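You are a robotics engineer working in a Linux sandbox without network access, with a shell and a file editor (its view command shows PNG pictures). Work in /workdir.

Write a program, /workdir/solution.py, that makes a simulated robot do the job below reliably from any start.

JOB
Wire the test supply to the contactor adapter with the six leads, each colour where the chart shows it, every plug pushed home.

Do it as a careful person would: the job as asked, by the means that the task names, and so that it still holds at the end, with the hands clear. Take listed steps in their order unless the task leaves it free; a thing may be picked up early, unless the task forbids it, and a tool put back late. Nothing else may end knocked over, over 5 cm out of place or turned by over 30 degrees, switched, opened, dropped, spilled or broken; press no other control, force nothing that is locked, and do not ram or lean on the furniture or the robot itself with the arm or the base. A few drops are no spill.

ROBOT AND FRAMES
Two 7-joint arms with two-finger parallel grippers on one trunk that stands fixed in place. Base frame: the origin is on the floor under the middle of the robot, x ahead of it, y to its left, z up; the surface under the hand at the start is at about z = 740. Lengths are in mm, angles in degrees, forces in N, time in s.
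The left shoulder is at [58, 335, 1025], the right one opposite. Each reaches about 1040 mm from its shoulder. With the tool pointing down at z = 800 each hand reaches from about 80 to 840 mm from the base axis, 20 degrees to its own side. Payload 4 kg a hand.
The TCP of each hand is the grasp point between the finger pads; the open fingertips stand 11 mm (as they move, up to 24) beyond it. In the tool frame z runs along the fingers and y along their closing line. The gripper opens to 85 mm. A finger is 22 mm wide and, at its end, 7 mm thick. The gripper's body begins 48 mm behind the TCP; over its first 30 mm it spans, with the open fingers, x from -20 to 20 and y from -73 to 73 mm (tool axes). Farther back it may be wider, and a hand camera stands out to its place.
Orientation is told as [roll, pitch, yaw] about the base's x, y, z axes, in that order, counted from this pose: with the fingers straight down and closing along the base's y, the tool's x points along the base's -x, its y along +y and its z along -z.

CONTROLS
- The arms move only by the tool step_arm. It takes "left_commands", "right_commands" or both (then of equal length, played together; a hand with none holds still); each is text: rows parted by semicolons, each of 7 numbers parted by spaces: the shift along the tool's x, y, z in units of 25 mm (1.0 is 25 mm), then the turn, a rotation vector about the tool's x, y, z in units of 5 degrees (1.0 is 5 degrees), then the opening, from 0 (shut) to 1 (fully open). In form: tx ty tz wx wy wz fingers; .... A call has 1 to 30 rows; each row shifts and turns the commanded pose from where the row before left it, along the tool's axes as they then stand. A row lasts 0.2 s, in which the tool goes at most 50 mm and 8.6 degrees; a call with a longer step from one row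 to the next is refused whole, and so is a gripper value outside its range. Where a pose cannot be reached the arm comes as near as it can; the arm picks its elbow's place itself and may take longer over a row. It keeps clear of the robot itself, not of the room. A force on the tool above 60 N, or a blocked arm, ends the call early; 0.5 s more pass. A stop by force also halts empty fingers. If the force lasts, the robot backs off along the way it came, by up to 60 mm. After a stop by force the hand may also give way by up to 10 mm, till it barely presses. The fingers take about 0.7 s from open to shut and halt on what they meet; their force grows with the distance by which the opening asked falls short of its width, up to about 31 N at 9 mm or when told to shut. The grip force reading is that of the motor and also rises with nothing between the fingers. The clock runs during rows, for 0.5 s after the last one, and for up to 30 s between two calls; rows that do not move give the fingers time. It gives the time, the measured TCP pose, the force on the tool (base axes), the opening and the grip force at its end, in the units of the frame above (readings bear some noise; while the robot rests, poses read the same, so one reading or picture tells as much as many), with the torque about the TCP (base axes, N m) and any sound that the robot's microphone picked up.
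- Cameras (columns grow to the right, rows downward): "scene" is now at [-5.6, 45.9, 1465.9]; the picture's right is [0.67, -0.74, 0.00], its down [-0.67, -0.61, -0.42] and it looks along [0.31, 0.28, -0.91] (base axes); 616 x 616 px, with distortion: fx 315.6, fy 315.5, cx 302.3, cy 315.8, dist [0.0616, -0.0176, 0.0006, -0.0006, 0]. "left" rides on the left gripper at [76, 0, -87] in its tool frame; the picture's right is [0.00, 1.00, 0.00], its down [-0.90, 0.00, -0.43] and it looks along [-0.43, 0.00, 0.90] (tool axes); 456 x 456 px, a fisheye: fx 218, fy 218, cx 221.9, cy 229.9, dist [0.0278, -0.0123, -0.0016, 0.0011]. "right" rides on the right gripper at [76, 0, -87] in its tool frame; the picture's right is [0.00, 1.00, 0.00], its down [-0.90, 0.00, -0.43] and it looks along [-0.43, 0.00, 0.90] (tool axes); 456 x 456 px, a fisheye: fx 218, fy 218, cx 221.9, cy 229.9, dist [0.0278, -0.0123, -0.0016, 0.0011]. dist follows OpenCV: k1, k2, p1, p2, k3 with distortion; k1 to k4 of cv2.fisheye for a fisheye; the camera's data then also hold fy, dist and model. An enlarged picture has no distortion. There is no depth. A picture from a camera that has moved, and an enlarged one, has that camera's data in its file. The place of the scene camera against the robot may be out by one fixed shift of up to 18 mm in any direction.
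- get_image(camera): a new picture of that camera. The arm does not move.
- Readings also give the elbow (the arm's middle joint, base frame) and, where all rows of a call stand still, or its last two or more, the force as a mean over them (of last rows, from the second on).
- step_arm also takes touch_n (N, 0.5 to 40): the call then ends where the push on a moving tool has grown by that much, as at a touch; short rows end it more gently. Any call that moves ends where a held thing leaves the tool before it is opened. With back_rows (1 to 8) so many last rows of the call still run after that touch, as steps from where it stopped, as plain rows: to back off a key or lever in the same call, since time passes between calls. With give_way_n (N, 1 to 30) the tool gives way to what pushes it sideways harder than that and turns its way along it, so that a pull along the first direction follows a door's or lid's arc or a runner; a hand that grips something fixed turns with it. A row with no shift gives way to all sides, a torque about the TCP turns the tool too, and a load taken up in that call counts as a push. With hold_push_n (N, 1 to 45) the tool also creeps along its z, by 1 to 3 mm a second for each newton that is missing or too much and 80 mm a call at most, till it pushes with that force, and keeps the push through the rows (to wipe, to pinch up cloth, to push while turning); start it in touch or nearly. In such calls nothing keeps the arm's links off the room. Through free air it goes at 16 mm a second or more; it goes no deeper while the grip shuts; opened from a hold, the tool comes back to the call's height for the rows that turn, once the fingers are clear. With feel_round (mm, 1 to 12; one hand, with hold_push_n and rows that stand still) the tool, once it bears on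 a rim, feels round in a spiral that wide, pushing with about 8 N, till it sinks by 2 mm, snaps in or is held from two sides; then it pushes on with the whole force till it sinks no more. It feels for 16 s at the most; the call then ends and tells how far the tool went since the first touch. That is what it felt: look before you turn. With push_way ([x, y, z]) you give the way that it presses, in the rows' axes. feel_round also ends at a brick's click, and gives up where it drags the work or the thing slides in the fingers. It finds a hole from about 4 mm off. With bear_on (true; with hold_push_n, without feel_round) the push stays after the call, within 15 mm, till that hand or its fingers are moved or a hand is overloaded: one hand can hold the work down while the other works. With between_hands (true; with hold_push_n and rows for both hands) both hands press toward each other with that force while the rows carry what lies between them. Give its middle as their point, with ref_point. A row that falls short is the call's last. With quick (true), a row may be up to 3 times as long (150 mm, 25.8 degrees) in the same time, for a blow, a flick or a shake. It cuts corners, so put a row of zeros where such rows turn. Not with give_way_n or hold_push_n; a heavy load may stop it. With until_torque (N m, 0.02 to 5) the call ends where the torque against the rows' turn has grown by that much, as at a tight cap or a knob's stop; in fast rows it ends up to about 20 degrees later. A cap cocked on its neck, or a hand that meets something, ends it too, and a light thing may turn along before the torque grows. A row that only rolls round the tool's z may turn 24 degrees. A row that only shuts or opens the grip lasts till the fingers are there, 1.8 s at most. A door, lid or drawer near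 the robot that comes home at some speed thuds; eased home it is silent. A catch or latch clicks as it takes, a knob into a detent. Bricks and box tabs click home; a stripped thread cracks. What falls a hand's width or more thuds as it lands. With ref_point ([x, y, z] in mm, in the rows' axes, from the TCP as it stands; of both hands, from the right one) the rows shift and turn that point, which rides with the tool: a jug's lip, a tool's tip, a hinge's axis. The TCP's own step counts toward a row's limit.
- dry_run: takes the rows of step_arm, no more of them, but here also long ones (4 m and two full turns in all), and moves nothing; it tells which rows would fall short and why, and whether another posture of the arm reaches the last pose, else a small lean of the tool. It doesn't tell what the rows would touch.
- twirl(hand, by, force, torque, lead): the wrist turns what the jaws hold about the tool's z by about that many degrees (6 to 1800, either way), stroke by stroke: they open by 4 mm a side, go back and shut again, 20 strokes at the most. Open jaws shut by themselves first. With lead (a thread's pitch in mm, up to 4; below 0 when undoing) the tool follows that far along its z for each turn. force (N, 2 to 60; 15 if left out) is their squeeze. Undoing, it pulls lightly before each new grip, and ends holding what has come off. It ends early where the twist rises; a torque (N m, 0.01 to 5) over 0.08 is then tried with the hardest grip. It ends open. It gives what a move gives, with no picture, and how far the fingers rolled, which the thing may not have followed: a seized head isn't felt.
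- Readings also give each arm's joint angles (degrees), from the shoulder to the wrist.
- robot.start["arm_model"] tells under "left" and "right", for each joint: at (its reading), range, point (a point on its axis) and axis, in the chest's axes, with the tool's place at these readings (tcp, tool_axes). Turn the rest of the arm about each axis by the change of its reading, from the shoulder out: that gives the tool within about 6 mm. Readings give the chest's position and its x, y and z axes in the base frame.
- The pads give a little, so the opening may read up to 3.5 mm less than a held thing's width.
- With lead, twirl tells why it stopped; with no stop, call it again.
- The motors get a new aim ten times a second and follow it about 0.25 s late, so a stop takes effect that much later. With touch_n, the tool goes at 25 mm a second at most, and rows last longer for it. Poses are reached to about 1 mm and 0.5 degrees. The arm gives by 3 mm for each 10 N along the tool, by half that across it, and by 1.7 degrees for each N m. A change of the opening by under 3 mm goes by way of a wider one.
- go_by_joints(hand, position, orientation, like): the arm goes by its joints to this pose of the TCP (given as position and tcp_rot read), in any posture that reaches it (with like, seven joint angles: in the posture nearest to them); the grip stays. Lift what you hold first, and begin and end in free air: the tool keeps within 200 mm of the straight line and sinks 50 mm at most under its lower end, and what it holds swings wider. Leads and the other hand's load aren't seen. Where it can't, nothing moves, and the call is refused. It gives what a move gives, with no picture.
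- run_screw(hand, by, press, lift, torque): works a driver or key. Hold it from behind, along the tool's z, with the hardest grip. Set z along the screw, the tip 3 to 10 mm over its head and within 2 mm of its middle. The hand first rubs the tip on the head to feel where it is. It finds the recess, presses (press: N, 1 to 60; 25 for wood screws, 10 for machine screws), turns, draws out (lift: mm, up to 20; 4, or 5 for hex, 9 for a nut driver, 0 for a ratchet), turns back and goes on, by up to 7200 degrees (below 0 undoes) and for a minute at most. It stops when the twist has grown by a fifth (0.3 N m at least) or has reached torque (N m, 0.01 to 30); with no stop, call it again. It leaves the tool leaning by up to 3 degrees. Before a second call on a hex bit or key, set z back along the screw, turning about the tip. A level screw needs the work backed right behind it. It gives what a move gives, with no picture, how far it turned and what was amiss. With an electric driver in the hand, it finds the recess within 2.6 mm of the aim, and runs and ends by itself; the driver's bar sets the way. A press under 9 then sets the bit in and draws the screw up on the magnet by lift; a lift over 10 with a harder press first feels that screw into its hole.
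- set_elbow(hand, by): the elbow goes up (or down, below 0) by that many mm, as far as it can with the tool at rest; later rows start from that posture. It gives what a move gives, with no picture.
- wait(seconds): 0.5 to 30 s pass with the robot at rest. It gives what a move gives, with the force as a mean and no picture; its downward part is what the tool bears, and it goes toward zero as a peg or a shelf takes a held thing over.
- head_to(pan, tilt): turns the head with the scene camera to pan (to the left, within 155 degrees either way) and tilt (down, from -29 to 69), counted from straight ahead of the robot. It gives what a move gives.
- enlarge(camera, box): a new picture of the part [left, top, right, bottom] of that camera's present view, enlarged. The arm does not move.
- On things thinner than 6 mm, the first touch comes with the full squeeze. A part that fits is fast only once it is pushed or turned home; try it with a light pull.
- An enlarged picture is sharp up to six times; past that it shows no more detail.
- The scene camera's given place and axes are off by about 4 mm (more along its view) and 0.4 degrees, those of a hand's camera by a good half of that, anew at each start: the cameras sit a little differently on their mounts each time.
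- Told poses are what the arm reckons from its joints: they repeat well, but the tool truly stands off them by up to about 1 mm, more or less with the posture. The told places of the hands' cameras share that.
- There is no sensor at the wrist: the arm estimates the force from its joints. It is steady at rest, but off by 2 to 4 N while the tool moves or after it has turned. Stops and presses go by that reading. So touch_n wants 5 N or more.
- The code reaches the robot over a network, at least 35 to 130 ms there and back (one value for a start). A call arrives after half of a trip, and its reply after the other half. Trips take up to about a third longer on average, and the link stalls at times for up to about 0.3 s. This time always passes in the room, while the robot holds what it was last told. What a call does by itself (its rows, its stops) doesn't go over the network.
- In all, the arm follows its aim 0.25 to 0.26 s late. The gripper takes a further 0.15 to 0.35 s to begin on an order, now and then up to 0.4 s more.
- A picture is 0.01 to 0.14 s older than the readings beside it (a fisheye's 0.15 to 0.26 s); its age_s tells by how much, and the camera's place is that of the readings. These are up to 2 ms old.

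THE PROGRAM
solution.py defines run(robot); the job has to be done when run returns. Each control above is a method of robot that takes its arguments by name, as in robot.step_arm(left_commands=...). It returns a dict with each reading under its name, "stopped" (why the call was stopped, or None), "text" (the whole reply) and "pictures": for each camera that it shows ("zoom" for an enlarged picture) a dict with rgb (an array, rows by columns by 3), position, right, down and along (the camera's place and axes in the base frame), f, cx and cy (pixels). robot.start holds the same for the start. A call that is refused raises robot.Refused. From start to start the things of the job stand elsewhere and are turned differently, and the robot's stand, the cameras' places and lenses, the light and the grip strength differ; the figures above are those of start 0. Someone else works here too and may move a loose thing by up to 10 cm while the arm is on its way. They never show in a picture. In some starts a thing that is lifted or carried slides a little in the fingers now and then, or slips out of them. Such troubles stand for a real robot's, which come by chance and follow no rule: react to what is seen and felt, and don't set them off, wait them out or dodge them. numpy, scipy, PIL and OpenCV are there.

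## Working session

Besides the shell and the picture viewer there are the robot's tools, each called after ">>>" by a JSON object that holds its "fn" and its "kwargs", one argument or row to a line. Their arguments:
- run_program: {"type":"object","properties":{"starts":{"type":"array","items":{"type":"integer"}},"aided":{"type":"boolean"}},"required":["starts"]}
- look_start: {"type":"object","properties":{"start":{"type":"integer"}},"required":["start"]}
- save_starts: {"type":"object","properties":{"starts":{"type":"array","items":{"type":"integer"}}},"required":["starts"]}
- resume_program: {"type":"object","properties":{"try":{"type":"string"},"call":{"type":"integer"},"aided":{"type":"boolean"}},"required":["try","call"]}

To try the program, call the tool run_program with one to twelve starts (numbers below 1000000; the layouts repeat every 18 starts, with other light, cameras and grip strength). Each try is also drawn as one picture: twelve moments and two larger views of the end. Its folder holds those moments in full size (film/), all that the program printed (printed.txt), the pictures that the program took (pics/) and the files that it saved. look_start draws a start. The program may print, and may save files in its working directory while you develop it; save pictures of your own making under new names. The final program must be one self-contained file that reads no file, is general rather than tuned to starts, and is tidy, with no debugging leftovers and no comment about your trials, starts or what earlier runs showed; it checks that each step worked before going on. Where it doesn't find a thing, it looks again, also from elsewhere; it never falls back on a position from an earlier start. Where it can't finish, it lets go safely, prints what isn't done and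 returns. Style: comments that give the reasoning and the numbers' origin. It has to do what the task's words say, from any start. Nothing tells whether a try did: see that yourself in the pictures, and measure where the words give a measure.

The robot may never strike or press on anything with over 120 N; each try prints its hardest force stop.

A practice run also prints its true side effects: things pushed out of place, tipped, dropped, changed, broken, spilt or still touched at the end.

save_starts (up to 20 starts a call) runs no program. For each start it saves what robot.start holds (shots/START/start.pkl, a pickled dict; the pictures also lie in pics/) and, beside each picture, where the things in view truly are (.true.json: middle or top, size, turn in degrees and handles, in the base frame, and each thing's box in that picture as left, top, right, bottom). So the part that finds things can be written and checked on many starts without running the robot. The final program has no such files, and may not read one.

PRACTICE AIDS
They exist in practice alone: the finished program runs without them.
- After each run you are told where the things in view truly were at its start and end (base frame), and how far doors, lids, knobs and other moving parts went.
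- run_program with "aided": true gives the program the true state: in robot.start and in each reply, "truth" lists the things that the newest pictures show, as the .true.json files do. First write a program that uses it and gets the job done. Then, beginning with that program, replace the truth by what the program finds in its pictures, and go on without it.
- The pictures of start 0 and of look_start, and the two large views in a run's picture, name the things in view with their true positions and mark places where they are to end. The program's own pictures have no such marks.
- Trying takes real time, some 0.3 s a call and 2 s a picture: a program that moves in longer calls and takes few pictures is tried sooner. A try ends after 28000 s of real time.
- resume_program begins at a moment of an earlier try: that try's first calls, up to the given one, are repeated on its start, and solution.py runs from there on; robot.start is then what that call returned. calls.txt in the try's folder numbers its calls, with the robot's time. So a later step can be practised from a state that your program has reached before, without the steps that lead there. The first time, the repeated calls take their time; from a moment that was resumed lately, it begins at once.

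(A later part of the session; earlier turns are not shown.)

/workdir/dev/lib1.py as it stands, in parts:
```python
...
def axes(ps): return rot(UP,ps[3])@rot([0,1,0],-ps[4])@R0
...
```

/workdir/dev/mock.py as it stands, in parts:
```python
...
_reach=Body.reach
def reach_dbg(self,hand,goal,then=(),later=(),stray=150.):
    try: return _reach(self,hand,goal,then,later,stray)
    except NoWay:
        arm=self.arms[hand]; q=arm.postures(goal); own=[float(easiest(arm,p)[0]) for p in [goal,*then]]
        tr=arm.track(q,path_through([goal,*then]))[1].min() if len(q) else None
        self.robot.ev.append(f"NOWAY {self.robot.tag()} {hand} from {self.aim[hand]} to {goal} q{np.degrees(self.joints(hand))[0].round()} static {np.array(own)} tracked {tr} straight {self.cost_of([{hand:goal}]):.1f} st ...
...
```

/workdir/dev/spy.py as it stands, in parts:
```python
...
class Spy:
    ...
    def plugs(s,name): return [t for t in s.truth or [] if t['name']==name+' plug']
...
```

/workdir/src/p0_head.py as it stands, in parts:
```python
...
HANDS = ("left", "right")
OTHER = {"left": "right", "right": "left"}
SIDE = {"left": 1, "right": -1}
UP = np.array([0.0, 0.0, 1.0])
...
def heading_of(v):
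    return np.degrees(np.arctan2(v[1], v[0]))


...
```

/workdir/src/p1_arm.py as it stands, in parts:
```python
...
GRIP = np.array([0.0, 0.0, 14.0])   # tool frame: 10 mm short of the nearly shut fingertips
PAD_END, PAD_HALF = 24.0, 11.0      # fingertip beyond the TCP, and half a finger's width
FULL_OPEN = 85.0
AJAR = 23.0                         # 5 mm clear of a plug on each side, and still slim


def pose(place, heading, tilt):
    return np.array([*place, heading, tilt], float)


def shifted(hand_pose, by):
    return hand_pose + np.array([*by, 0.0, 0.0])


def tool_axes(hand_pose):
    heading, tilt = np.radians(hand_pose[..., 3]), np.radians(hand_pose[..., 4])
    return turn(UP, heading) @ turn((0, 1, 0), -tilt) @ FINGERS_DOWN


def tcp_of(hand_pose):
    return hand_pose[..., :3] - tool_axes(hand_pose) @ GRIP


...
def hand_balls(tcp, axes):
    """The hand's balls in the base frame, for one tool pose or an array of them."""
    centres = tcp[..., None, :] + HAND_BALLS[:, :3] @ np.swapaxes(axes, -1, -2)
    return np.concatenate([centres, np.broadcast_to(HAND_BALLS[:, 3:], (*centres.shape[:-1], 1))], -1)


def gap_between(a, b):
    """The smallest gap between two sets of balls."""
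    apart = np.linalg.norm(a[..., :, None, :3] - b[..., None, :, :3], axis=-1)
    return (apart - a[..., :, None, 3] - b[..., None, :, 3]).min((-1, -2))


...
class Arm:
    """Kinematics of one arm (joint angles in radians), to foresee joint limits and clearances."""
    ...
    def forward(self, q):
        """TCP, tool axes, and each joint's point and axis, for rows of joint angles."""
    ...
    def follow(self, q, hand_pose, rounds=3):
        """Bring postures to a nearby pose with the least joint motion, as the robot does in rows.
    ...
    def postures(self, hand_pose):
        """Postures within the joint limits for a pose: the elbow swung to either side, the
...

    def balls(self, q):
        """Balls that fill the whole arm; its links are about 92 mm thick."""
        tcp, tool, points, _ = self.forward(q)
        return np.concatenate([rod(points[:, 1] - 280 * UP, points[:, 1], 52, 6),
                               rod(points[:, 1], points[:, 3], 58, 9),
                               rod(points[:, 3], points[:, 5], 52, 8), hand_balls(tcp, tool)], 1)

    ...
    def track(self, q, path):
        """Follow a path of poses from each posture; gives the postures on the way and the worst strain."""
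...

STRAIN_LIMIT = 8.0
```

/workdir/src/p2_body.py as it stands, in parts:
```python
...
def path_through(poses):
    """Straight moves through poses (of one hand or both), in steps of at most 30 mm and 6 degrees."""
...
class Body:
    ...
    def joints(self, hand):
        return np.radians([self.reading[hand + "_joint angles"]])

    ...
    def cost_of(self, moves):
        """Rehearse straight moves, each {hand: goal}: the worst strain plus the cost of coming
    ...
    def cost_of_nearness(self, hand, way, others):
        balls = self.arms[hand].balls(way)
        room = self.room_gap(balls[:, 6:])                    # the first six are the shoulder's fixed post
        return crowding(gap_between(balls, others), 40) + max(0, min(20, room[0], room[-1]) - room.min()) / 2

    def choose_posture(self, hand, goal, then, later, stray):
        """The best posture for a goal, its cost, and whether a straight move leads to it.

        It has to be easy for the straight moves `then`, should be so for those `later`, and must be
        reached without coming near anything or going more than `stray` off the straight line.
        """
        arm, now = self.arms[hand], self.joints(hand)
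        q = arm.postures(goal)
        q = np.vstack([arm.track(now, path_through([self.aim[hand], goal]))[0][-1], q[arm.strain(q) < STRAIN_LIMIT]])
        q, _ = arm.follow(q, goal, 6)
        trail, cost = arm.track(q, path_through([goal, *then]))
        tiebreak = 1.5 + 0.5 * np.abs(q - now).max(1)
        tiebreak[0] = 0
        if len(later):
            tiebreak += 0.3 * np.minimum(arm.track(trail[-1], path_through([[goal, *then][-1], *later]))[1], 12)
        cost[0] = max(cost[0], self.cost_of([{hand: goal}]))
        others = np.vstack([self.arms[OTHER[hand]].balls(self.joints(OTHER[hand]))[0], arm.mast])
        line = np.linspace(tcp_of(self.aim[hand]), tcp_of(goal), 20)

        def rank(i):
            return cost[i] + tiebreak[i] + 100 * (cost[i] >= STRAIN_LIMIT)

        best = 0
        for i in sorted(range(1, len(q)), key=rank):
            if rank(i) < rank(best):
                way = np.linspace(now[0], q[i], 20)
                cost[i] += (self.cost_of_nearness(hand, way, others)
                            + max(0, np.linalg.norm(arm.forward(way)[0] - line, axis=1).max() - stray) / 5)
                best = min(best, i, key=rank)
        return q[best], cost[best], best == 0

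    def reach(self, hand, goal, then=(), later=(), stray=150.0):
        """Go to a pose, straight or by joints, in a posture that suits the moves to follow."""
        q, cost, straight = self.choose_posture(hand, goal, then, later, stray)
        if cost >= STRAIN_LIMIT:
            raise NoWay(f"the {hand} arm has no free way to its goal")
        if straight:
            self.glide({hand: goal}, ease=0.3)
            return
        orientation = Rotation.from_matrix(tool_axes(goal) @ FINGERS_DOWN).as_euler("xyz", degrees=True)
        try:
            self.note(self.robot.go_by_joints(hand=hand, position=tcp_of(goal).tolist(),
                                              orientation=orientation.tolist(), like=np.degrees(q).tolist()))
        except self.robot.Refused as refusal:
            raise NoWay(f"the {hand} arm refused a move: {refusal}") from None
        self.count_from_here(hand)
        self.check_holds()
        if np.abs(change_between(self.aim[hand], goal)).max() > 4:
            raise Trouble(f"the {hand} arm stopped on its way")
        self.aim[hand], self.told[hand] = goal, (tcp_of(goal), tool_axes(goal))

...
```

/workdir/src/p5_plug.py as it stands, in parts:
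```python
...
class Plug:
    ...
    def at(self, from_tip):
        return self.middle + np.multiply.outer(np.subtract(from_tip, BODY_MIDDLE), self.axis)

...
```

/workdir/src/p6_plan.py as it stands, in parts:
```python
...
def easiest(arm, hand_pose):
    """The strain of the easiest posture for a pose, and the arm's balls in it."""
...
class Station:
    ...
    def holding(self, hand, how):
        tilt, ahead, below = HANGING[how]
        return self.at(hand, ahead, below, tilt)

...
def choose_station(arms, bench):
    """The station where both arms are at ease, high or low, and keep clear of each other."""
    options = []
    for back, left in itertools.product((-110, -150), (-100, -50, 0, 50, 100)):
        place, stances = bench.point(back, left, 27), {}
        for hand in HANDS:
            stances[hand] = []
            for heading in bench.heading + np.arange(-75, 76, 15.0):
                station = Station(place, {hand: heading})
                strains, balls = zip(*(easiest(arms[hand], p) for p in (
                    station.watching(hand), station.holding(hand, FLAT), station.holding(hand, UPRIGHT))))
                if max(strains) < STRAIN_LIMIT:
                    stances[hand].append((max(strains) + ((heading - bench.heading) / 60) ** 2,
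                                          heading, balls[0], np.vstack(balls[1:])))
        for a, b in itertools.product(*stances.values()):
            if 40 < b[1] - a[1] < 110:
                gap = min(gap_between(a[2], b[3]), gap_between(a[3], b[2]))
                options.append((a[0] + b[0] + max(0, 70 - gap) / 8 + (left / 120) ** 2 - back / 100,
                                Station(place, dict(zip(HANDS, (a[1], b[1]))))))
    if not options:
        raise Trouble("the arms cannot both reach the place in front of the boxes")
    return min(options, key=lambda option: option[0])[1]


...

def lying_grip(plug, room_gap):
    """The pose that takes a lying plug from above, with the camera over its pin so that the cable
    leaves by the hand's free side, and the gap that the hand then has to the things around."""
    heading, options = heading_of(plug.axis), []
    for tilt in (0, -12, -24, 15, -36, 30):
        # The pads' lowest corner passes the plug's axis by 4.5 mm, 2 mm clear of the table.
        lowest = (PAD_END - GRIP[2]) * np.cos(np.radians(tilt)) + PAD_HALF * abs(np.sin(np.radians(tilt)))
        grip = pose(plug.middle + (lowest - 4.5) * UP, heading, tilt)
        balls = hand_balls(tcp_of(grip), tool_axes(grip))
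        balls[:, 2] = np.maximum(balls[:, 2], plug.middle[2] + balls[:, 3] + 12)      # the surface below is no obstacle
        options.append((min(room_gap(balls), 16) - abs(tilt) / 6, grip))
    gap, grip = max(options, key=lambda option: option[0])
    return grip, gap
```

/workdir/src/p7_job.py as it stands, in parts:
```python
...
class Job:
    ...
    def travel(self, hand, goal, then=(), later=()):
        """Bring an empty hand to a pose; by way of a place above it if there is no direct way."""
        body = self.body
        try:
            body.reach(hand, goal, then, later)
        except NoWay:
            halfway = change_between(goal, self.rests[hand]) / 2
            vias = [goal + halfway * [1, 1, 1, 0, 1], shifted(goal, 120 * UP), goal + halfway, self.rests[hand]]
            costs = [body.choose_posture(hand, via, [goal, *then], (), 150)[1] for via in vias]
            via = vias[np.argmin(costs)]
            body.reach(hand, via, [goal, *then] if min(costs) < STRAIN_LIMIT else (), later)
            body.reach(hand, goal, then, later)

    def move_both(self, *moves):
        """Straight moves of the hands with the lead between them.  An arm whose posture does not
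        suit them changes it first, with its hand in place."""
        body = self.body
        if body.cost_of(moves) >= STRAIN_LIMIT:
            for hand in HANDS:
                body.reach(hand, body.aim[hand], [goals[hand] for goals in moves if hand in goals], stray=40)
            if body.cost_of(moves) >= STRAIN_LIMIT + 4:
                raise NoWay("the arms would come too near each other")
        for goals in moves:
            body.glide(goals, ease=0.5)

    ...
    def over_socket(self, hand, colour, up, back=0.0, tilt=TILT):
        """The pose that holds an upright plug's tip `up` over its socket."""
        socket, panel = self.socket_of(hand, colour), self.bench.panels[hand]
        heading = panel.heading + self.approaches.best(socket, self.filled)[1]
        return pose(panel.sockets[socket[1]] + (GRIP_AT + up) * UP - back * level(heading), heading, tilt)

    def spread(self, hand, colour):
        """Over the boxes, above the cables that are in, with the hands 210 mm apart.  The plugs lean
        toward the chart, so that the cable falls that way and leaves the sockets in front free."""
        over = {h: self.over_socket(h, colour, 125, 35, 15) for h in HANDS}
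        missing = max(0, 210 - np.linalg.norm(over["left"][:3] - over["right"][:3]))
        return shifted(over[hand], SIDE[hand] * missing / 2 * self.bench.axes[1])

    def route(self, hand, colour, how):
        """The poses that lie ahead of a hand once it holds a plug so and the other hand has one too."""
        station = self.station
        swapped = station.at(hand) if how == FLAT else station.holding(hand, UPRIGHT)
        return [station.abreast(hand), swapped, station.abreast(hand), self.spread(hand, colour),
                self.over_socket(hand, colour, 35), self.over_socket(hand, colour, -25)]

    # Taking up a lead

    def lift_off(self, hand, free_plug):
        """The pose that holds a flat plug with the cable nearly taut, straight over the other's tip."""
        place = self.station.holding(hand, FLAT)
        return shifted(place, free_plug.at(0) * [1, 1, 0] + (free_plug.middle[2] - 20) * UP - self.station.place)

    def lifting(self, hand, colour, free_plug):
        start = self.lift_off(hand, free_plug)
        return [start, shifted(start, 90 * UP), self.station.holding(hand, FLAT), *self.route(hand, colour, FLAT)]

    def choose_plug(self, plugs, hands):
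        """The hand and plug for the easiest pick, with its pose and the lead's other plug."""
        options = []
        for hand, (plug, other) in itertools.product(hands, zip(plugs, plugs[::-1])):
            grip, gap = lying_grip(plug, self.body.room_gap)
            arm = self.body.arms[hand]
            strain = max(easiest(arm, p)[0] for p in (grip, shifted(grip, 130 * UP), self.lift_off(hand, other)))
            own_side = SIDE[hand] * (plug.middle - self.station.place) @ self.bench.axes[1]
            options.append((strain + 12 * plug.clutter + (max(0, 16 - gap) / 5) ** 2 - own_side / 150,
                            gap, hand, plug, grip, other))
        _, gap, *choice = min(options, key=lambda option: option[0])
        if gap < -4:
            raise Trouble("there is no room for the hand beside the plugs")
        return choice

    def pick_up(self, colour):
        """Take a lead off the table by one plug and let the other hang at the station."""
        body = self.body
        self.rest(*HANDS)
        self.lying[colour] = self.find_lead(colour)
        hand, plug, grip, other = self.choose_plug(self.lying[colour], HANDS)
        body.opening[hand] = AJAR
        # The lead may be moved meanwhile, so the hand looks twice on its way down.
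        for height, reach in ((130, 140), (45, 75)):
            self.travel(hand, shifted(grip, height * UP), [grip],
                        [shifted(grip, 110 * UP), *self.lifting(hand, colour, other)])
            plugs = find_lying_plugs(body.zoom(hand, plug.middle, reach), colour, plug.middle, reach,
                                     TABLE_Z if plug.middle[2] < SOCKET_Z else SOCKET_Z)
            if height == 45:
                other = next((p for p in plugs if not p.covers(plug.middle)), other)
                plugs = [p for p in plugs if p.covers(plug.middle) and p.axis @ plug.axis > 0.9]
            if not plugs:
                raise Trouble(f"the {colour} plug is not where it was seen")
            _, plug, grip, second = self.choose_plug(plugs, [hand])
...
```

```bash
cd /workdir && cat dev/mock.py dev/mocks.sh dev/spy.py dev/mk.sh dev/env.py dev/mont.py; ls; ls runs 2>/dev/null | tail -30
```

```text
"""kinematic mock: runs Job with stubbed vision on the saved layouts"""
exec(open('dev/env.py').read())
import os
def layout(s):
    f=f'tmp/layout{s}.pkl'
    if not os.path.exists(f):
        st=shot(s); T={}
        for cam in('scene','left','right'):
            t=json.load(open(f'shots/{s}/pics/000_{cam}.true.json')); t=t if isinstance(t,list) else t.get('things',t)
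            for x in t: T[(x['name'],tuple(x.get('centre',[0])))]=x
        PM={0:((540,433),(546,272)),3:((531,381),(541,222)),14:((525,69),(531,-84)),16:((558,66),(558,-87)),11:((624,69),(639,-81)),13:((638,74),(639,-79)),1:((753,63),(640,-46)),2:((753,-66),(645,-185)),4:((750,-75),(640,-186)),5:((711,-102),(602,-223)),7:((717,-108),(615,-228)),8:((756,-81),(645,-192)),9:((708,-39),(588,-140)),10:((729,-48),(615,-144)),12:((722,-183),(612,-292)),17:((762,-142),(641,-248))}
        if s not in PM:
            c=spot_panels(View(st['pictures']['scene'])); a=c[0]; b=min(c[1:],key=lambda p:abs(np.linalg.norm(p.middle-a.middle)-155)+3*abs(a.local(p.middle)[0]))
            PM[s]=sorted([a.middle[:2],b.middle[:2]],key=lambda m:-m[1]); print(s,PM[s])
        u=0 if s in(0,3,11,13,14,16) else -45
        pan=[([*m,785.],u) for m in PM[s]]
        plugs={c:[(np.array(x['centre'])-2*level(x['yaw']+90.),-level(x['yaw']+90.)) for x in T.values() if x['name']==c+' plug'] for c in COLOURS}
        for c in COLOURS:
            if len(plugs[c])<2:
                m=np.array([x['centre'] for x in T.values() if x['name']==c+' lead'][0]); m[2]=746.5
                plugs[c]=[(m+105*level(float(u))+k*level(u+90.),-level(float(u))) for k in(22,-22)]
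        pickle.dump((pan,plugs),open(f,'wb'))
    return pickle.load(open(f,'rb'))
class Mock:
    class Refused(Exception): pass
    def __init__(s,n):
        s.start=shot(n); s.r=dict(s.start); chest=np.array(s.start['chest position'])
        s.arms={h:Arm(s.start['arm_model'][h],chest) for h in HANDS}; s.q={h:np.radians([s.start[h+'_joint angles']]) for h in HANDS}
        s.cmd={h:toolof({'state':s.start},h) for h in HANDS}; s.t=0; s.w={h:85. for h in HANDS}; s.worst={}; s.job=None; s.nj=0; s.pics=0; s.ev=[]; s.hook=None
        for h in HANDS: s.q[h]=s.arms[h].follow(s.q[h],s.p5(*s.cmd[h]),8)[0]
    def p5(s,tcp,ax):
        hd=heading_of(ax[:,1])-90; return pose(tcp+ax@GRIP,hd,np.degrees(np.arctan2(ax[:,2]@level(hd),-ax[2,2])))
    def tag(s):
        f=sys._getframe(1); t=[]
        while f:
            if isinstance(f.f_locals.get('self'),Job): t.append(f.f_code.co_name+(':'+f.f_locals['colour'] if f.f_code.co_name=='wire' else ''))
            f=f.f_back
        return '<'.join(t)
    def audit(s,hands):
        B={h:s.arms[h].balls(s.q[h])[0] for h in HANDS}; vals={'arms':gap_between(*B.values())}; tag=s.tag()
        for h in hands:
            vals['-strain']=min(vals.get('-strain',0),-s.arms[h].strain(s.q[h])[0]); vals['mast']=min(vals.get('mast',999),gap_between(B[h],s.arms[h].mast))
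            if s.job and s.job.bench and not tag.startswith(('press','plug_in','pull_out')) and s.cmd[h][0][2]>780: vals['room']=min(vals.get('room',999),s.job.bench.gap(B[h],s.job.filled))
        if s.job and len(s.job.body.holds)==2: vals['-span']=-np.linalg.norm(s.p5(*s.cmd['left'])[:3]-s.p5(*s.cmd['right'])[:3])
        for k,v in vals.items():
            if v<s.worst.get(k,(1e9,))[0]: s.worst[k]=(round(float(v),1),tag)
    def reply(s,text='',stopped=None):
        r=dict(s.r,text=text,stopped=stopped,time=s.t)
        for h in HANDS:
            r[h+'_position']=s.cmd[h][0].tolist(); r[h+'_tcp_rot']=Rotation.from_matrix(s.cmd[h][1]@FINGERS_DOWN).as_euler('xyz',degrees=True).tolist()
            r[h+'_joint angles']=np.degrees(s.q[h][0]).tolist(); r[h+'_gripper_width']=s.w[h]
        return r
    def step_arm(s,**kw):
        rows={h:np.array([[float(v) for v in r.split()] for r in kw[h+'_commands'].split(';')]) for h in HANDS if h+'_commands' in kw}; text=''
        n=len(next(iter(rows.values()))); assert n<=30
        for i in range(n):
            for h,R in rows.items():
                assert np.linalg.norm(R[i,:3])*25<=50 and np.linalg.norm(R[i,3:6])*5<=8.6
                p,a=s.cmd[h]; s.cmd[h]=(p+a@R[i,:3]*25,a@Rotation.from_rotvec(R[i,3:6]*5,degrees=True).as_matrix())
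                s.w[h]=R[i,6]*85 if R[i,6]>0 else (13. if s.w[h]>1 else 0.)
                mid=s.p5(p,a); mid=mid+change_between(mid,s.p5(*s.cmd[h]))/2
                s.q[h],_=s.arms[h].follow(s.q[h],mid,2); s.q[h],short=s.arms[h].follow(s.q[h],s.p5(*s.cmd[h]),4)
                if short[0]>3: s.ev.append('SHORT '+s.tag())
            if any(np.abs(R[i,:6]).max()>0 for R in rows.values()): s.audit(rows)
            s.t+=.2
            if s.hook and s.hook(s): s.t+=.6; return s.reply('','stopped: slip')
        s.t+=.6
        if s.tag().startswith('press') and any(s.p5(*s.cmd[h])[2]<785+27 for h in rows): text='heard: snap'
        return s.reply(text)
    def go_by_joints(s,hand,position,orientation,like):
        q1=np.radians([like]); q0=s.q[hand]; s.nj+=1; s.t+=.7+np.degrees(np.abs(q1-q0).max())/20
        if s.job.body.holds.get(hand): s.ev.append(f'joints-holding {np.degrees(np.abs(q1-q0).max()):.0f} '+s.tag())
        for q in np.linspace(q0,q1,15):
            s.q[hand]=q; t,a=s.arms[hand].forward(q)[:2]; s.cmd[hand]=(t[0],a[0]); s.audit([hand])
        s.cmd[hand]=(np.array(position),Rotation.from_euler('xyz',orientation,degrees=True).as_matrix()@FINGERS_DOWN)
        return s.reply()
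    def wait(s,seconds): s.t+=seconds; return s.reply()
    def head_to(s,**k): return s.reply()
    def get_image(s,camera): s.pics+=1; return {'pictures':{camera:s.start['pictures'][camera]}}
    def enlarge(s,camera,box): s.pics+=1; return {'pictures':{'zoom':s.start['pictures'][camera]}}
_reach=Body.reach
def reach_dbg(self,hand,goal,then=(),later=(),stray=150.):
    try: return _reach(self,hand,goal,then,later,stray)
    except NoWay:
        arm=self.arms[hand]; q=arm.postures(goal); own=[float(easiest(arm,p)[0]) for p in [goal,*then]]
        tr=arm.track(q,path_through([goal,*then]))[1].min() if len(q) else None
        self.robot.ev.append(f"NOWAY {self.robot.tag()} {hand} from {self.aim[hand]} to {goal} q{np.degrees(self.joints(hand))[0].round()} static {np.array(own)} tracked {tr} straight {self.cost_of([{hand:goal}]):.1f} strain {arm.track(self.joints(hand),path_through([self.aim[hand],goal]))[1]}"); raise
Body.reach=reach_dbg
def play(n,hook=None,jitter=0):
    pan,plugs=layout(n); G=globals(); rng=np.random.default_rng(jitter); d=np.r_[rng.uniform(-15,15,2),0]*(jitter>0)
    pan=[(np.array(m)+d,u) for m,u in pan]
    G['spot_panels']=lambda v:[Panel(*pan[0])]; G['find_panels']=lambda v,n:[Panel(*p) for p in pan]
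    G['read_chart']=lambda v,b:{'left':['brown','black','grey','blue','green','red'],'right':['brown','grey','black','green','blue','red']}
    def lying(v,c,near,reach,height=740):
        P=[Plug(p[0]+d,p[1]) for p in plugs[c] if np.abs(p[0]-near)[:2].max()<reach]
        for p in P: p.clutter=rng.uniform(0,.1)*(jitter>0)
        return P
    G['find_lying_plugs']=lying; G['find_hanging_plug']=lambda v,c,e,r:(Plug(e,UP),.7); G['find_held_plug']=lambda v,c,e:(e,.6); G['fit_panel']=lambda v,p,r:(p,6); G['mount_error']=lambda *a:np.zeros(3)
    m=Mock(n); m.hook=hook; j=Job(m); m.job=j; t0=time.time(); order=()
    try:
        j.survey(); order=j.approaches.order(j.wiring)
        for c in order: j.wire(c)
    except Trouble as e: print('  FAIL',e)
    print(n,f'{time.time()-t0:.0f}s cpu, sim {m.t:.0f}, joints {m.nj}, pics {m.pics}',' '.join(c[:4] for c in order),j.bench.local(j.station.place)[:2],[round(h-j.bench.heading) for h in j.station.headings.values()])
    print('    ',m.worst); 
    if m.ev: E=list(dict.fromkeys(m.ev)); print('    ',[e[15:] for e in E if e[0]=='j']); [print('    ',e) for e in [e for e in E if e[0]!='j'][:4]]
    return j,m
if __name__=='__main__':
    for n in eval(sys.argv[1]): layout(n)
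    for n in eval(sys.argv[1]): play(n,jitter=int(sys.argv[2]) if len(sys.argv)>2 else 0); sys.stdout.flush()
#!/bin/bash
cd /workdir; export OMP_NUM_THREADS=1 OPENBLAS_NUM_THREADS=1
(timeout 570 python3 dev/mock.py "list($1)[::2]" $2 > tmp/m1.txt 2>&1 &  timeout 570 python3 dev/mock.py "list($1)[1::2]" $2 > tmp/m2.txt 2>&1; wait); cat tmp/m1.txt tmp/m2.txt | uniq | sed 's/<wire//g; s/catch_free_plug/cfp/g; s/move_both/mb/g' | tr -d "'" | cut -c1-360
import pickle,time,sys
class Spy:
    """development only: logs calls and pictures"""
    def __init__(s,robot,verbose=True):
        s.r=robot; s.start=robot.start; s.Refused=robot.Refused; s.log=[]; s.t0=time.time(); s.last=robot.start; s.truth=robot.start.get('truth'); s.f=open('trace.txt','w'); s.n=0; s.verbose=verbose
    def __getattr__(s,name):
        def call(**kw):
            fr=sys._getframe(1); tags=[]
            while fr and len(tags)<2:
                if fr.f_code.co_name not in('play','glide','zoom','snap','<genexpr>','<listcomp>','call'): tags.append(fr.f_code.co_name)
                fr=fr.f_back
            s.n+=1
            r=getattr(s.r,name)(**kw); s.truth=r.get('truth',s.truth)
            line=f"#{s.n} [{time.time()-s.t0:.0f}|{r.get('time',s.last['time'])}] {name[:5]} {'<'.join(tags)}"
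            if 'left_position' in r:
                s.last=r
                for h in('left','right'):
                    if h+'_commands' in kw or kw.get('hand')==h:
                        line+=f" | {h[0]} {r[h+'_position']} {np.round(r[h+'_tcp_rot'][1:]).astype(int).tolist()} F{r[h+'_force']} w{r[h+'_gripper_width']} q{np.round(r[h+'_joint angles']).astype(int).tolist()}".replace(', ',',')
                known=('time','left_','right_','chest','head','left joints allow','right joints allow')
                line+=''.join(' !! '+l[:160] for l in r['text'].split('\n') if not l.startswith(known))
            for c,p in r.get('pictures',{}).items():
                p=dict(p); p.update(tag=tags[0],cam=kw.get('camera'),truth=r.get('truth'),state={k:v for k,v in s.last.items() if k not in('pictures','text','truth','arm_model')}); line+=f' pic{len(s.log)}'
                p['png']=cv2.imencode('.png',p.pop('rgb'))[1]; s.log.append(p)
            s.say(line,s.verbose); return r
        return call
    def say(s,line,show=True):
        print(line,file=s.f,flush=True)
        if show: print(line)
    def plugs(s,name): return [t for t in s.truth or [] if t['name']==name+' plug']
    def tr(s,name): s.say('     '+str([(t['centre'],t.get('tilt')) for t in s.plugs(name)]),s.verbose)
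    def save(s): pickle.dump(s.log,open('log.pkl','wb'))
#!/bin/bash
# dev build: parts + spy + experiment
cd /workdir; cat src/p*.py dev/spy.py "$@" > solution.py; python3 -m py_compile solution.py
import pickle,time,glob,json,sys
for f in sorted(glob.glob('src/p*.py')): exec(compile(open(f).read(),f,'exec'))
sys.path.insert(0,'dev')
from mont import mont,log
np.set_printoptions(precision=1,suppress=True,linewidth=220)
def shot(s): return pickle.load(open(f'shots/{s}/start.pkl','rb'))
exec(open('dev/draw.py').read())
import sys,pickle,cv2,numpy as np,glob
def mont(ims,cols=4,size=456,out='tmp/a.png',labels=None):
    t=[]
    for k,i in enumerate(ims):
        f=size/max(i.shape[:2]); i=cv2.resize(i,None,fx=f,fy=f,interpolation=cv2.INTER_AREA)
        o=np.zeros((size,size,3),np.uint8); o[:min(size,i.shape[0]),:min(size,i.shape[1])]=i[:size,:size]
        cv2.putText(o,str(labels[k]) if labels else str(k),(4,16),0,0.5,(0,255,255),1,cv2.LINE_AA); t.append(o)
    while len(t)%cols: t.append(np.zeros_like(t[0]))
    cv2.imwrite(out,np.vstack([np.hstack(t[i:i+cols]) for i in range(0,len(t),cols)]))
class Pic(dict):
    def __missing__(s,k):
        if k!='rgb': raise KeyError(k)
        return cv2.imdecode(s['png'],1)
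def log(n,start='*'): return [Pic(p) for p in pickle.load(open(sorted(glob.glob('runs/%03d_start%s/log.pkl'%(n,start)))[0],'rb'))]
if __name__=='__main__':
    a=sys.argv[1].split('_')
    L=log(int(a[0]),*a[1:])
    idx=eval(sys.argv[2]) if len(sys.argv)>2 and sys.argv[2] else range(len(L))
    if isinstance(idx,str): idx=[i for i,p in enumerate(L) if idx in p['tag']]
    mont([L[i]['rgb'][...,::-1].copy() for i in idx],int(sys.argv[3]) if len(sys.argv)>3 else 4,int(sys.argv[4]) if len(sys.argv)>4 else 456,labels=[f"{i} {L[i]['tag']} {L[i].get('cam','')}" for i in idx])
__pycache__
dev
pics
runs
shots
solution.py
src
start0
tmp
002_start14
003_start14
004_start14
005_start14
006_start14
007_start14
008_start14
009_start14
010_start14
011_start14
012_start0
012_start12
012_start13
012_start17
013_start14
014_start14
015_start14
```

View /workdir/start0/pics/000_scene.png

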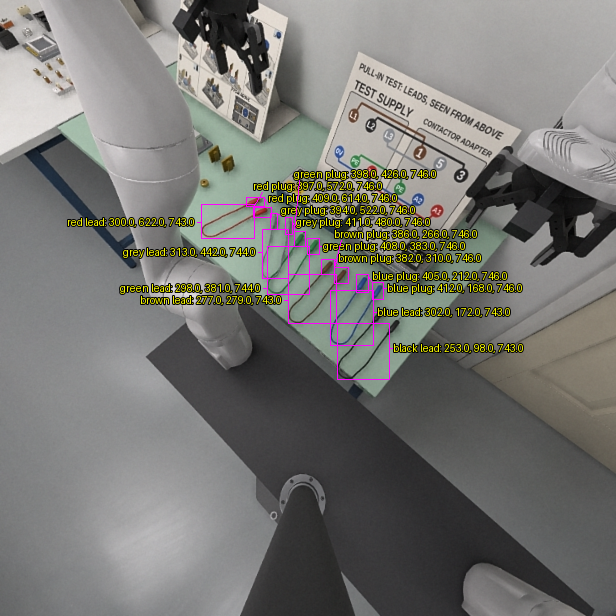

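```bash
cd /workdir && python3 - <<'EOF'
import re
def sub(f,a,b,n=1):
    s=open(f).read(); assert s.count(a)>=1,(f,a); open(f,'w').write(s.replace(a,b) if n==0 else s.replace(a,b,n))
open('dev/ed.py','w').write('''def sub(f,a,b):
    import glob
    f=f if '/' in f else glob.glob(f'src/{f}*.py')[0]
    s=open(f).read(); assert s.count(a)==1,(f,s.count(a),a); open(f,'w').write(s.replace(a,b))
def between(f,a,z,b):
    """replace from a up to (not including) z"""
    import glob
    f=f if '/' in f else glob.glob(f'src/{f}*.py')[0]
    s=open(f).read(); assert s.count(a)==1,(f,s.count(a),a); i=s.index(a); j=s.index(z,i+len(a)) if z else len(s); open(f,'w').write(s[:i]+b+s[j:])
''')
exec(open('dev/ed.py').read())
sub('dev/mock.py','s.job.bench.gap(B[h],s.job.filled)','s.job.bench.gap(B[h][6:],s.job.filled)')
between('p2','    def choose_posture','    def reach','''    def choose_posture(self, hand, goal, then, later, stray):
        """The best posture for a goal, its cost, and whether a straight move leads to it.

        It has to be easy for the straight moves `then`, should be like one that suits those `later`,
        and must be reached without coming near anything or going over `stray` off the straight line.
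        """
        arm, now = self.arms[hand], self.joints(hand)
        q = np.vstack([arm.track(now, path_through([self.aim[hand], goal]))[0][-1], arm.easy_postures(goal)])
        q, _ = arm.follow(q, goal, 6)
        trail, cost = arm.track(q, path_through([goal, *then]))
        tiebreak = 1.5 + 0.5 * np.abs(q - now).max(1)
        tiebreak[0] = 0
        ahead = arm.easy_postures(later[0]) if len(later) else ()
        if len(ahead):
            unlike = np.abs(trail[-1][:, None] - ahead)[..., :6].max(2)      # the last joint only rolls the hand
            tiebreak += (2 * unlike + 0.5 * np.minimum(arm.track(ahead, path_through(later))[1], 12)).min(1)
        others = np.vstack([self.arms[OTHER[hand]].balls(self.joints(OTHER[hand]))[0], arm.mast])
        line = np.linspace(tcp_of(self.aim[hand]), tcp_of(goal), 20)

        def rank(i):
            return cost[i] + tiebreak[i] + 100 * (cost[i] >= STRAIN_LIMIT)

        best = None
        for i in sorted(range(len(q)), key=rank):
            if best is not None and rank(i) >= rank(best):
                break
            if i == 0:
                cost[i] = max(cost[i], self.cost_of([{hand: goal}]))
            else:
                way = np.linspace(now[0], q[i], 20)
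                cost[i] += (self.cost_of_nearness(hand, way, others)
                            + max(0, np.linalg.norm(arm.forward(way)[0] - line, axis=1).max() - stray) / 5)
            cost[i] += max(0, 30 - gap_between(arm.balls(trail[:, i]), others).min()) / 5
            best = i if best is None else min(best, i, key=rank)
        return q[best], cost[best], best == 0

''')
sub('p1','''    def balls(self, q):''','''    def easy_postures(self, hand_pose):
        q = self.postures(hand_pose)
        return q[self.strain(q) < STRAIN_LIMIT]

    def balls(self, q):''')
sub('p1','''

STRAIN_LIMIT = 8.0
''','')
sub('p1','''AJAR = 23.0                         # 5 mm clear of a plug on each side, and still slim
''','''AJAR = 23.0                         # 5 mm clear of a plug on each side, and still slim
STRAIN_LIMIT = 8.0                  # in the units of Arm.strain: a joint about 4 degrees from its stop
''')
between('p7','    def spread(','    def route','''    def spread(self, hand, colour):
        """Over the boxes, above the cables that are in, and clear of the other arm at its socket.

        As far as the arm's reach allows, the plug leans toward the chart, so that the cable falls
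        that way and leaves the sockets in front free.
        """
        arms, other = self.body.arms, OTHER[hand]
        over = {h: self.over_socket(h, colour, 125, 35) for h in HANDS}
        missing = max(0, 210 - np.linalg.norm(over["left"][:3] - over["right"][:3]))
        place = over[hand][:3] + SIDE[hand] * missing / 2 * self.bench.axes[1]
        at_socket = easiest(arms[other], self.over_socket(other, colour, 0))[1]

        def cost(option):
            strain, balls = easiest(arms[hand], option)
            gap = 0 if balls is None else gap_between(balls, at_socket)
            return strain + max(0, 70 - gap) / 10 + (option[4] + abs(option[3] - over[hand][3]) / 2) / 10

        return min((pose(place, over[hand][3] + swing, tilt)
                    for swing in range(-30, 31, 10) for tilt in (15, 22, 29, 36)), key=cost)

''')
sub('p7','''            self.travel(hand, shifted(grip, height * UP), [grip],
                        [shifted(grip, 110 * UP), *self.lifting(hand, colour, other)])''','''            self.travel(hand, shifted(grip, height * UP), [grip], self.lifting(hand, colour, other))''')
EOF
tail -c 200 src/p1_arm.py | cat -A | tail -5; time dev/mocks.sh "[14,0,12,1]"
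```

```text
            worst = np.maximum(worst, self.strain(q) + 4 * short + (np.maximum(0, whip - 12) / 6) ** 2)$
            trail.append(q)$
        return np.array(trail), worst$
$
$
black lead: the left arm has no free way to its goal
  FAIL the black lead could not be wired
14 7s cpu, sim 55, joints 4, pics 9 blac grey brow gree blue red [-110.  -50.] [-60, 0]
     {arms: (20.2, catch<cfp:black), -strain: (-2.2, rest<pick_up:black), mast: (61.6, catch<cfp:black), room: (18.0, pick_up:black)}
     [118 pick_up:black]
     NOWAY mb<take_anew:black left from [418.  -57.5 812.  -60.   40. ] to [418.  -57.5 812.  -60.   40. ] q[  73.   45.   49.  130. -123.   50.  -49.] static [0.  0.1 0.1] tracked 0.24394583948244458 straight 0.4 strain [0.4]
black lead: the left arm has no free way to its goal
  FAIL the black lead could not be wired
12 9s cpu, sim 53, joints 3, pics 9 blac grey brow red gree blue [-110.    0.] [-15, 30]
     {arms: (87.8, catch<cfp:black), -strain: (-1.5, pick_up:black), mast: (173.4, pick_up:black), room: (18.0, pick_up:black)}
     [153 pick_up:black]
     NOWAY mb<take_anew:black left from [ 589.2 -159.7  812.   -60.    40. ] to [ 589.2 -159.7  812.   -60.    40. ] q[  8.  63. -52.  88.  86.  22. 138.] static [0.  0.  0.1] tracked 0.27759975675949217 straight 0.4 strain [0.4]
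0 16s cpu, sim 490, joints 14, pics 95 blac brow grey red gree blue [-110.  -50.] [-60, 45]
     {arms: (62.7, rest<connect:grey), -strain: (-4.8, rest<connect:blue), mast: (56.0, mb<take_anew:blue), room: (10.2, line_up<plug_in<connect:grey), -span: (-302.7, mb<connect:grey)}
     [194 pick_up:black, 72 connect:black, 71 mb<connect:grey, 64 connect:grey, 205 pick_up:blue]
red lead: the left arm has no free way to its goal
  FAIL the red lead could not be wired
1 20s cpu, sim 509, joints 34, pics 59 blac grey brow red gree blue [-110.  -50.] [-30, 30]
     {arms: (9.4, withdraw<rest<connect:grey), -strain: (-2.5, rest<connect:black), mast: (67.2, travel<cfp:grey), room: (12.6, line_up<plug_in<connect:grey), -span: (-292.7, mb<take_anew:black)}
     [163 pick_up:black, 154 pick_up:grey, 216 pick_up:brown]
     NOWAY travel<pick_up:red left from [ 378.5  448.5 1170.     0.    10. ] to [775.5 291.9 881.5 105.    0. ] q[  70.   17.  121.   87.  -22.   95. -131.] static [inf 2.5] tracked None straight 2307.3 strain [2307.3]
     NOWAY travel<pick_up:red left from [ 577.   370.2 1025.8  105.     5. ] to [775.5 291.9 881.5 105.    0. ] q[-10.  32. -17.  66.  13.  85.  70.] static [inf 2.5] tracked None straight 215.6 strain [215.6]
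real	0m36.329s
user	0m49.459s
sys	0m3.008s
```

```bash
cd /workdir && python3 - <<'EOF'
exec(open('dev/ed.py').read())
between('p6','def lying_grip',None,'''def lying_grips(plug, room_gap):
    """Poses that take a lying plug from above, each with the gap that the hand then has to the things
    around.  The camera is over the pin, so that the cable leaves by the hand's free side."""
    for tilt in (0, -12, -24, -36, 15, 30):
        # The pads' lowest corner passes the plug's axis by 4.5 mm, 2 mm clear of the table.
        lowest = (PAD_END - GRIP[2]) * np.cos(np.radians(tilt)) + PAD_HALF * abs(np.sin(np.radians(tilt)))
        grip = pose(plug.middle + (lowest - 4.5) * UP, heading_of(plug.axis), tilt)
        balls = hand_balls(tcp_of(grip), tool_axes(grip))
        balls[:, 2] = np.maximum(balls[:, 2], plug.middle[2] + balls[:, 3] + 12)   # what it lies on is no obstacle
        yield grip, room_gap(balls)


''')
between('p7','''        options = []
        for hand, (plug, other) in''','''        _, gap, *choice''','''        options = []
        for hand, (plug, other) in itertools.product(hands, zip(plugs, plugs[::-1])):
            arm = self.body.arms[hand]
            own_side = SIDE[hand] * (plug.middle - self.station.place) @ self.bench.axes[1]
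            lifting = min(easiest(arm, self.lift_off(hand, other))[0], STRAIN_LIMIT) / 2
            for grip, gap in lying_grips(plug, self.body.room_gap):
                strain = max(easiest(arm, p)[0] for p in (grip, shifted(grip, 130 * UP)))
                options.append((strain + lifting + 12 * plug.clutter + (max(0, 16 - gap) / 4) ** 2
                                + abs(grip[4]) / 24 - own_side / 150, gap, hand, plug, grip, other))
''')
between('p7','    def lift_off','    def lifting','''    def lift_off(self, hand, free_plug):
        """The pose that holds a flat plug with the cable nearly taut, as straight over the other's tip
        as the arm can come."""
        arm, home = self.body.arms[hand], self.station.holding(hand, FLAT)
        home = shifted(home, (free_plug.middle[2] - 20 - self.station.place[2]) * UP)
        out = (free_plug.at(0) - self.station.place) * [1, 1, 0]
        return next((p for p in (shifted(home, share * out) for share in np.linspace(1, 0.2, 9))
                     if easiest(arm, shifted(p, 90 * UP))[0] < 2 > easiest(arm, p)[0]), home)

''')
sub('p7','''            lifting = min(easiest(arm, self.lift_off(hand, other))[0], STRAIN_LIMIT) / 2
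''','')
sub('p7','strain + lifting + 12','strain + 12')
sub('p2','''            cost[i] += max(0, 30 - gap_between(arm.balls(trail[:, i]), others).min()) / 5
''','''            if alone:
                cost[i] += max(0, 45 - gap_between(arm.balls(trail[:, i]), others).min()) / 8
''')
sub('p2','def choose_posture(self, hand, goal, then, later, stray):','def choose_posture(self, hand, goal, then=(), later=(), stray=150.0, alone=True):')
sub('p2','''        and must be reached without coming near anything or going over `stray` off the straight line.
''','''        and must be reached without coming near anything or going over `stray` off the straight line.
        Unless `alone`, the other arm will move too during `then`.
''')
sub('p2','def reach(self, hand, goal, then=(), later=(), stray=150.0):','def reach(self, hand, goal, *ahead, **limits):')
sub('p2','self.choose_posture(hand, goal, then, later, stray)','self.choose_posture(hand, goal, *ahead, **limits)')
sub('p7','if hand in goals], stray=40)','if hand in goals],\n                           stray=40, alone=False)')
sub('p7','[goal, *then], (), 150)[1]','[goal, *then])[1]')
EOF
time dev/mocks.sh "range(18)"
```

```text
6 [array([726., -42.]), array([ 615., -156.])]
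Traceback (most recent call last):
  File "/workdir/dev/mock.py", line 110, in <module>
    for n in eval(sys.argv[1]): play(n,jitter=int(sys.argv[2]) if len(sys.argv)>2 else 0); sys.stdout.flush()
                                ~~~~^^^^^^^^^^^^^^^^^^^^^^^^^^^^^^^^^^^^^^^^^^^^^^^^^^^^^
  File "/workdir/dev/mock.py", line 102, in play
    for c in order: j.wire(c)
                    ~~~~~~^^^
  File "src/p7_job.py", line 450, in wire
    self.connect(colour)
    ~~~~~~~~~~~~^^^^^^^^
  File "src/p7_job.py", line 423, in connect
    self.mb(*moves)
    ~~~~~~~~~~~~~~^^^^^^^^
  File "src/p7_job.py", line 117, in mb
    body.reach(hand, body.aim[hand], [goals[hand] for goals in moves if hand in goals],
    ~~~~~~~~~~^^^^^^^^^^^^^^^^^^^^^^^^^^^^^^^^^^^^^^^^^^^^^^^^^^^^^^^^^^^^^^^^^^^^^^^^^
TypeError: reach_dbg() got an unexpected keyword argument alone
15 [array([ 708., -111.]), array([ 603., -231.])]
Traceback (most recent call last):
  File "/workdir/dev/mock.py", line 110, in <module>
    for n in eval(sys.argv[1]): play(n,jitter=int(sys.argv[2]) if len(sys.argv)>2 else 0); sys.stdout.flush()
                                ~~~~^^^^^^^^^^^^^^^^^^^^^^^^^^^^^^^^^^^^^^^^^^^^^^^^^^^^^
  File "/workdir/dev/mock.py", line 102, in play
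    for c in order: j.wire(c)
                    ~~~~~~^^^
  File "src/p7_job.py", line 448, in wire
    self.take_anew(min(unready, key=lambda hand: body.aim[hand][2]), colour)
    ~~~~~~~~~~~~~~^^^^^^^^^^^^^^^^^^^^^^^^^^^^^^^^^^^^^^^^^^^^^^^^^^^^^^^^^^
  File "src/p7_job.py", line 328, in take_anew
    self.mb(*moves, {other: station.holding(other, body.holds[other]),
    ~~~~~~~~~~~~~~^^^^^^^^^^^^^^^^^^^^^^^^^^^^^^^^^^^^^^^^^^^^^^^^^^^^^^^^^^^
  File "src/p7_job.py", line 117, in mb
    body.reach(hand, body.aim[hand], [goals[hand] for goals in moves if hand in goals],
    ~~~~~~~~~~^^^^^^^^^^^^^^^^^^^^^^^^^^^^^^^^^^^^^^^^^^^^^^^^^^^^^^^^^^^^^^^^^^^^^^^^^
TypeError: reach_dbg() got an unexpected keyword argument alone
real	0m13.853s
user	0m21.595s
sys	0m0.760s
```

```bash
cd /workdir && python3 - <<'EOF'
exec(open('dev/ed.py').read())
sub('dev/mock.py','''def reach_dbg(self,hand,goal,then=(),later=(),stray=150.):
    try: return _reach(self,hand,goal,then,later,stray)''','''def reach_dbg(self,hand,goal,then=(),later=(),**k):
    try: return _reach(self,hand,goal,then,later,**k)''')
sub('dev/mock.py',"[e for e in E if e[0]!='j'][:4]","[e for e in E if e[0]!='j'][:2]")
sub('dev/mock.py',"print('    ',m.worst); ","print('    ',{k:v for k,v in m.worst.items() if v[0]<{'arms':25,'-strain':-5,'mast':30,'room':8,'-span':-312}[k]}); ")
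sub('dev/mock.py',"print('    ',[e[15:] for e in E if e[0]=='j']);","print('    ',[e[15:] for e in E if e[0]=='j' and 'pick_up' not in e]);")
EOF
time dev/mocks.sh "range(18)"
```

```text
0 16s cpu, sim 490, joints 14, pics 95 blac brow grey red gree blue [-110.  -50.] [-60, 45]
     {}
     [72 connect:black, 71 mb<connect:grey, 64 connect:grey]
2 14s cpu, sim 561, joints 28, pics 95 blac grey red brow gree blue [-110.    0.] [-15, 30]
     {-span: (-343.2, mb<take_anew:black)}
     [56 mb<take_anew:black]
4 14s cpu, sim 567, joints 29, pics 93 blac grey brow red gree blue [-110.    0.] [-15, 30]
     {-span: (-334.0, mb<take_anew:black)}
     [48 mb<take_anew:black]
6 14s cpu, sim 574, joints 30, pics 95 blac grey brow red gree blue [-110.    0.] [-15, 30]
     {-span: (-329.4, mb<take_anew:black)}
     [39 mb<take_anew:black]
8 14s cpu, sim 573, joints 29, pics 94 blac grey brow red gree blue [-110.    0.] [-15, 30]
     {-span: (-333.6, mb<take_anew:black)}
     [49 mb<take_anew:black]
10 14s cpu, sim 573, joints 29, pics 93 blac grey brow red gree blue [-110.    0.] [-15, 30]
     {arms: (15.0, rest<connect:grey), -span: (-330.2, mb<take_anew:black)}
     [40 mb<take_anew:black]
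12 16s cpu, sim 546, joints 30, pics 93 blac grey brow red gree blue [-110.    0.] [-15, 30]
     {arms: (24.8, mb<take_anew:blue), -span: (-335.7, mb<take_anew:black)}
     [51 mb<take_anew:black, 25 mb<take_anew:black, 49 connect:blue]
     NOWAY travel<cfp:grey right from [ 298.4 -677.5 1170.     0.    10. ] to [ 558.3 -151.4  847.   -15.    40. ] q[ -15.   18.   72.   71.  -28.  101. -100.] static [0. 0.] tracked 0.0003903248111834227 straight 973.0 strain [973.]
     NOWAY travel<cfp:red right from [ 298.4 -677.5 1170.     0.    10. ] to [ 558.3 -151.4  847.   -15.    40. ] q[ -15.   18.   72.   71.  -28.  101. -100.] static [0. 0.] tracked 0.0003903248111834227 straight 973.0 strain [973.]
red lead: the left arm has no free way to its goal
  FAIL the red lead could not be wired
14 23s cpu, sim 484, joints 26, pics 83 blac grey brow gree blue red [-110.  -50.] [-60, 0]
     {arms: (20.2, mb<take_anew:black), -span: (-322.4, mb<take_anew:black)}
     [35 mb<take_anew:black, 74 connect:black, 76 mb<take_anew:grey, 45 mb<connect:grey, 76 connect:brown]
     NOWAY travel<cfp:grey right from [ 378.9 -447.5 1170.     0.    10. ] to [386.  -57.5 847.    0.   40. ] q[  70.   17.  121.   87.  -22.   95. -132.] static [0. 0.] tracked 0.0005606311661134841 straight 109.1 strain [54.6]
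     NOWAY pick_up:red left from [ 379.2  245.9  861.5 -207.     0. ] to [ 350.3  255.1 1031.   -60.    30. ] q[ -37.   52.  -88.  121. -123.  -70.  130.] static [0.1 0.1 0.2] tracked 0.3000784117739975 straight 54.8 strain [54.8]
16 16s cpu, sim 518, joints 24, pics 95 blac grey brow gree blue red [-110.   -0.] [-30, 15]
     {-strain: (-5.7, pick_up:red), -span: (-334.9, mb<take_anew:red)}
     [44 mb<take_anew:black, 48 mb<take_anew:red]
     NOWAY travel<cfp:grey right from [ 377.8 -450.5 1170.     0.    10. ] to [417.1 -18.8 847.   15.   40. ] q[  78.   13.  123.   87.  -18.   93. -136.] static [0. 0.] tracked 0.0025369360286740857 straight 104.6 strain [56.1]
1 17s cpu, sim 581, joints 28, pics 94 blac grey brow red gree blue [-110.  -50.] [-30, 30]
     {arms: (9.4, withdraw<rest<connect:grey), -span: (-315.6, mb<take_anew:green)}
     [16 mb<take_anew:green, 19 connect:blue]
3 14s cpu, sim 516, joints 20, pics 95 blac grey red brow gree blue [-110.   -0.] [-60, 45]
     {arms: (-14.0, catch<take_anew:green)}
     [85 connect:black, 58 connect:brown]
black lead: the left arm has no free way to its goal
  FAIL the black lead could not be wired
5 6s cpu, sim 51, joints 4, pics 9 blac grey brow red gree blue [-110.    0.] [-15, 30]
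     {}
     []
     NOWAY mb<take_anew:black left from [578.7 -84.7 812.  -60.   40. ] to [578.7 -84.7 812.  -60.   40. ] q[ -4.  64. -61.  99.  98.  25. 134.] static [0. 0. 0.] tracked 0.21486902250056175 straight 0.5 strain [0.5]
7 16s cpu, sim 557, joints 28, pics 93 blac grey red brow gree blue [-110.    0.] [-15, 30]
     {}
     []
     NOWAY travel<cfp:black left from [ 419.3  332.  1170.     0.    10. ] to [572.2 -62.5 847.  -60.   40. ] q[101. -24.  68.  85.  27.  95. 151.] static [0. 0.] tracked 0.02240294177569518 straight 10.5 strain [10.5]
red lead: the right arm has no free way to its goal
  FAIL the red lead could not be wired
9 18s cpu, sim 354, joints 17, pics 69 blac grey brow red gree blue [-110.    0.] [-15, 30]
     {arms: (-2.6, mb<connect:red), -span: (-318.2, mb<take_anew:black)}
     [28 mb<take_anew:black, 19 mb<take_anew:grey]
     NOWAY travel<cfp:red right from [ 350.2 -529.5 1170.     0.    10. ] to [539.3  -3.4 847.  -15.   40. ] q[-149.  -20.  -75.   81.  -30.  100. -111.] static [0. 0.] tracked 0.00035765524101755993 straight 352.7 strain [308.3]
     NOWAY connect:red right from [ 500.6 -142.7  950.   -49.    15. ] to [ 540.6 -152.   860.   -49.    40. ] q[ -4.  41. -65.  90.  52.  80.  62.] static [0. 0.] tracked 0.00016938512898624484 straight 14.2 strain [0.3]
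11 16s cpu, sim 525, joints 29, pics 95 blac grey brow gree blue red [-110.   -0.] [-15, 30]
     {-strain: (-6.2, mb<connect:green), -span: (-331.7, mb<take_anew:black)}
     [53 mb<take_anew:black, 44 mb<take_anew:grey, 25 mb<take_anew:green, 50 connect:green, 67 connect:green]
13 15s cpu, sim 508, joints 19, pics 95 blac grey brow gree blue red [-110.   -0.] [-15, 30]
     {-span: (-331.4, mb<take_anew:black)}
     [52 mb<take_anew:black, 44 mb<take_anew:grey, 26 mb<take_anew:red]
black lead: the left arm has no free way to its goal
  FAIL the black lead could not be wired
15 8s cpu, sim 54, joints 5, pics 9 blac grey brow red gree blue [-110.   50.] [-15, 30]
     {-strain: (-6.0, catch<cfp:black)}
     []
     NOWAY mb<take_anew:black left from [613.1 -57.9 812.  -60.   40. ] to [613.1 -57.9 812.  -60.   40. ] q[167. -69. 112.  98.  93.  29. 148.] static [0. 0. 0.] tracked 0.14910143021835412 straight 6.0 strain [6.]
17 15s cpu, sim 572, joints 29, pics 93 blac grey red brow gree blue [-110.    0.] [-15, 30]
     {-span: (-338.9, mb<take_anew:black)}
     [57 mb<take_anew:black]
real	2m22.367s
user	4m20.345s
sys	0m5.653s
```

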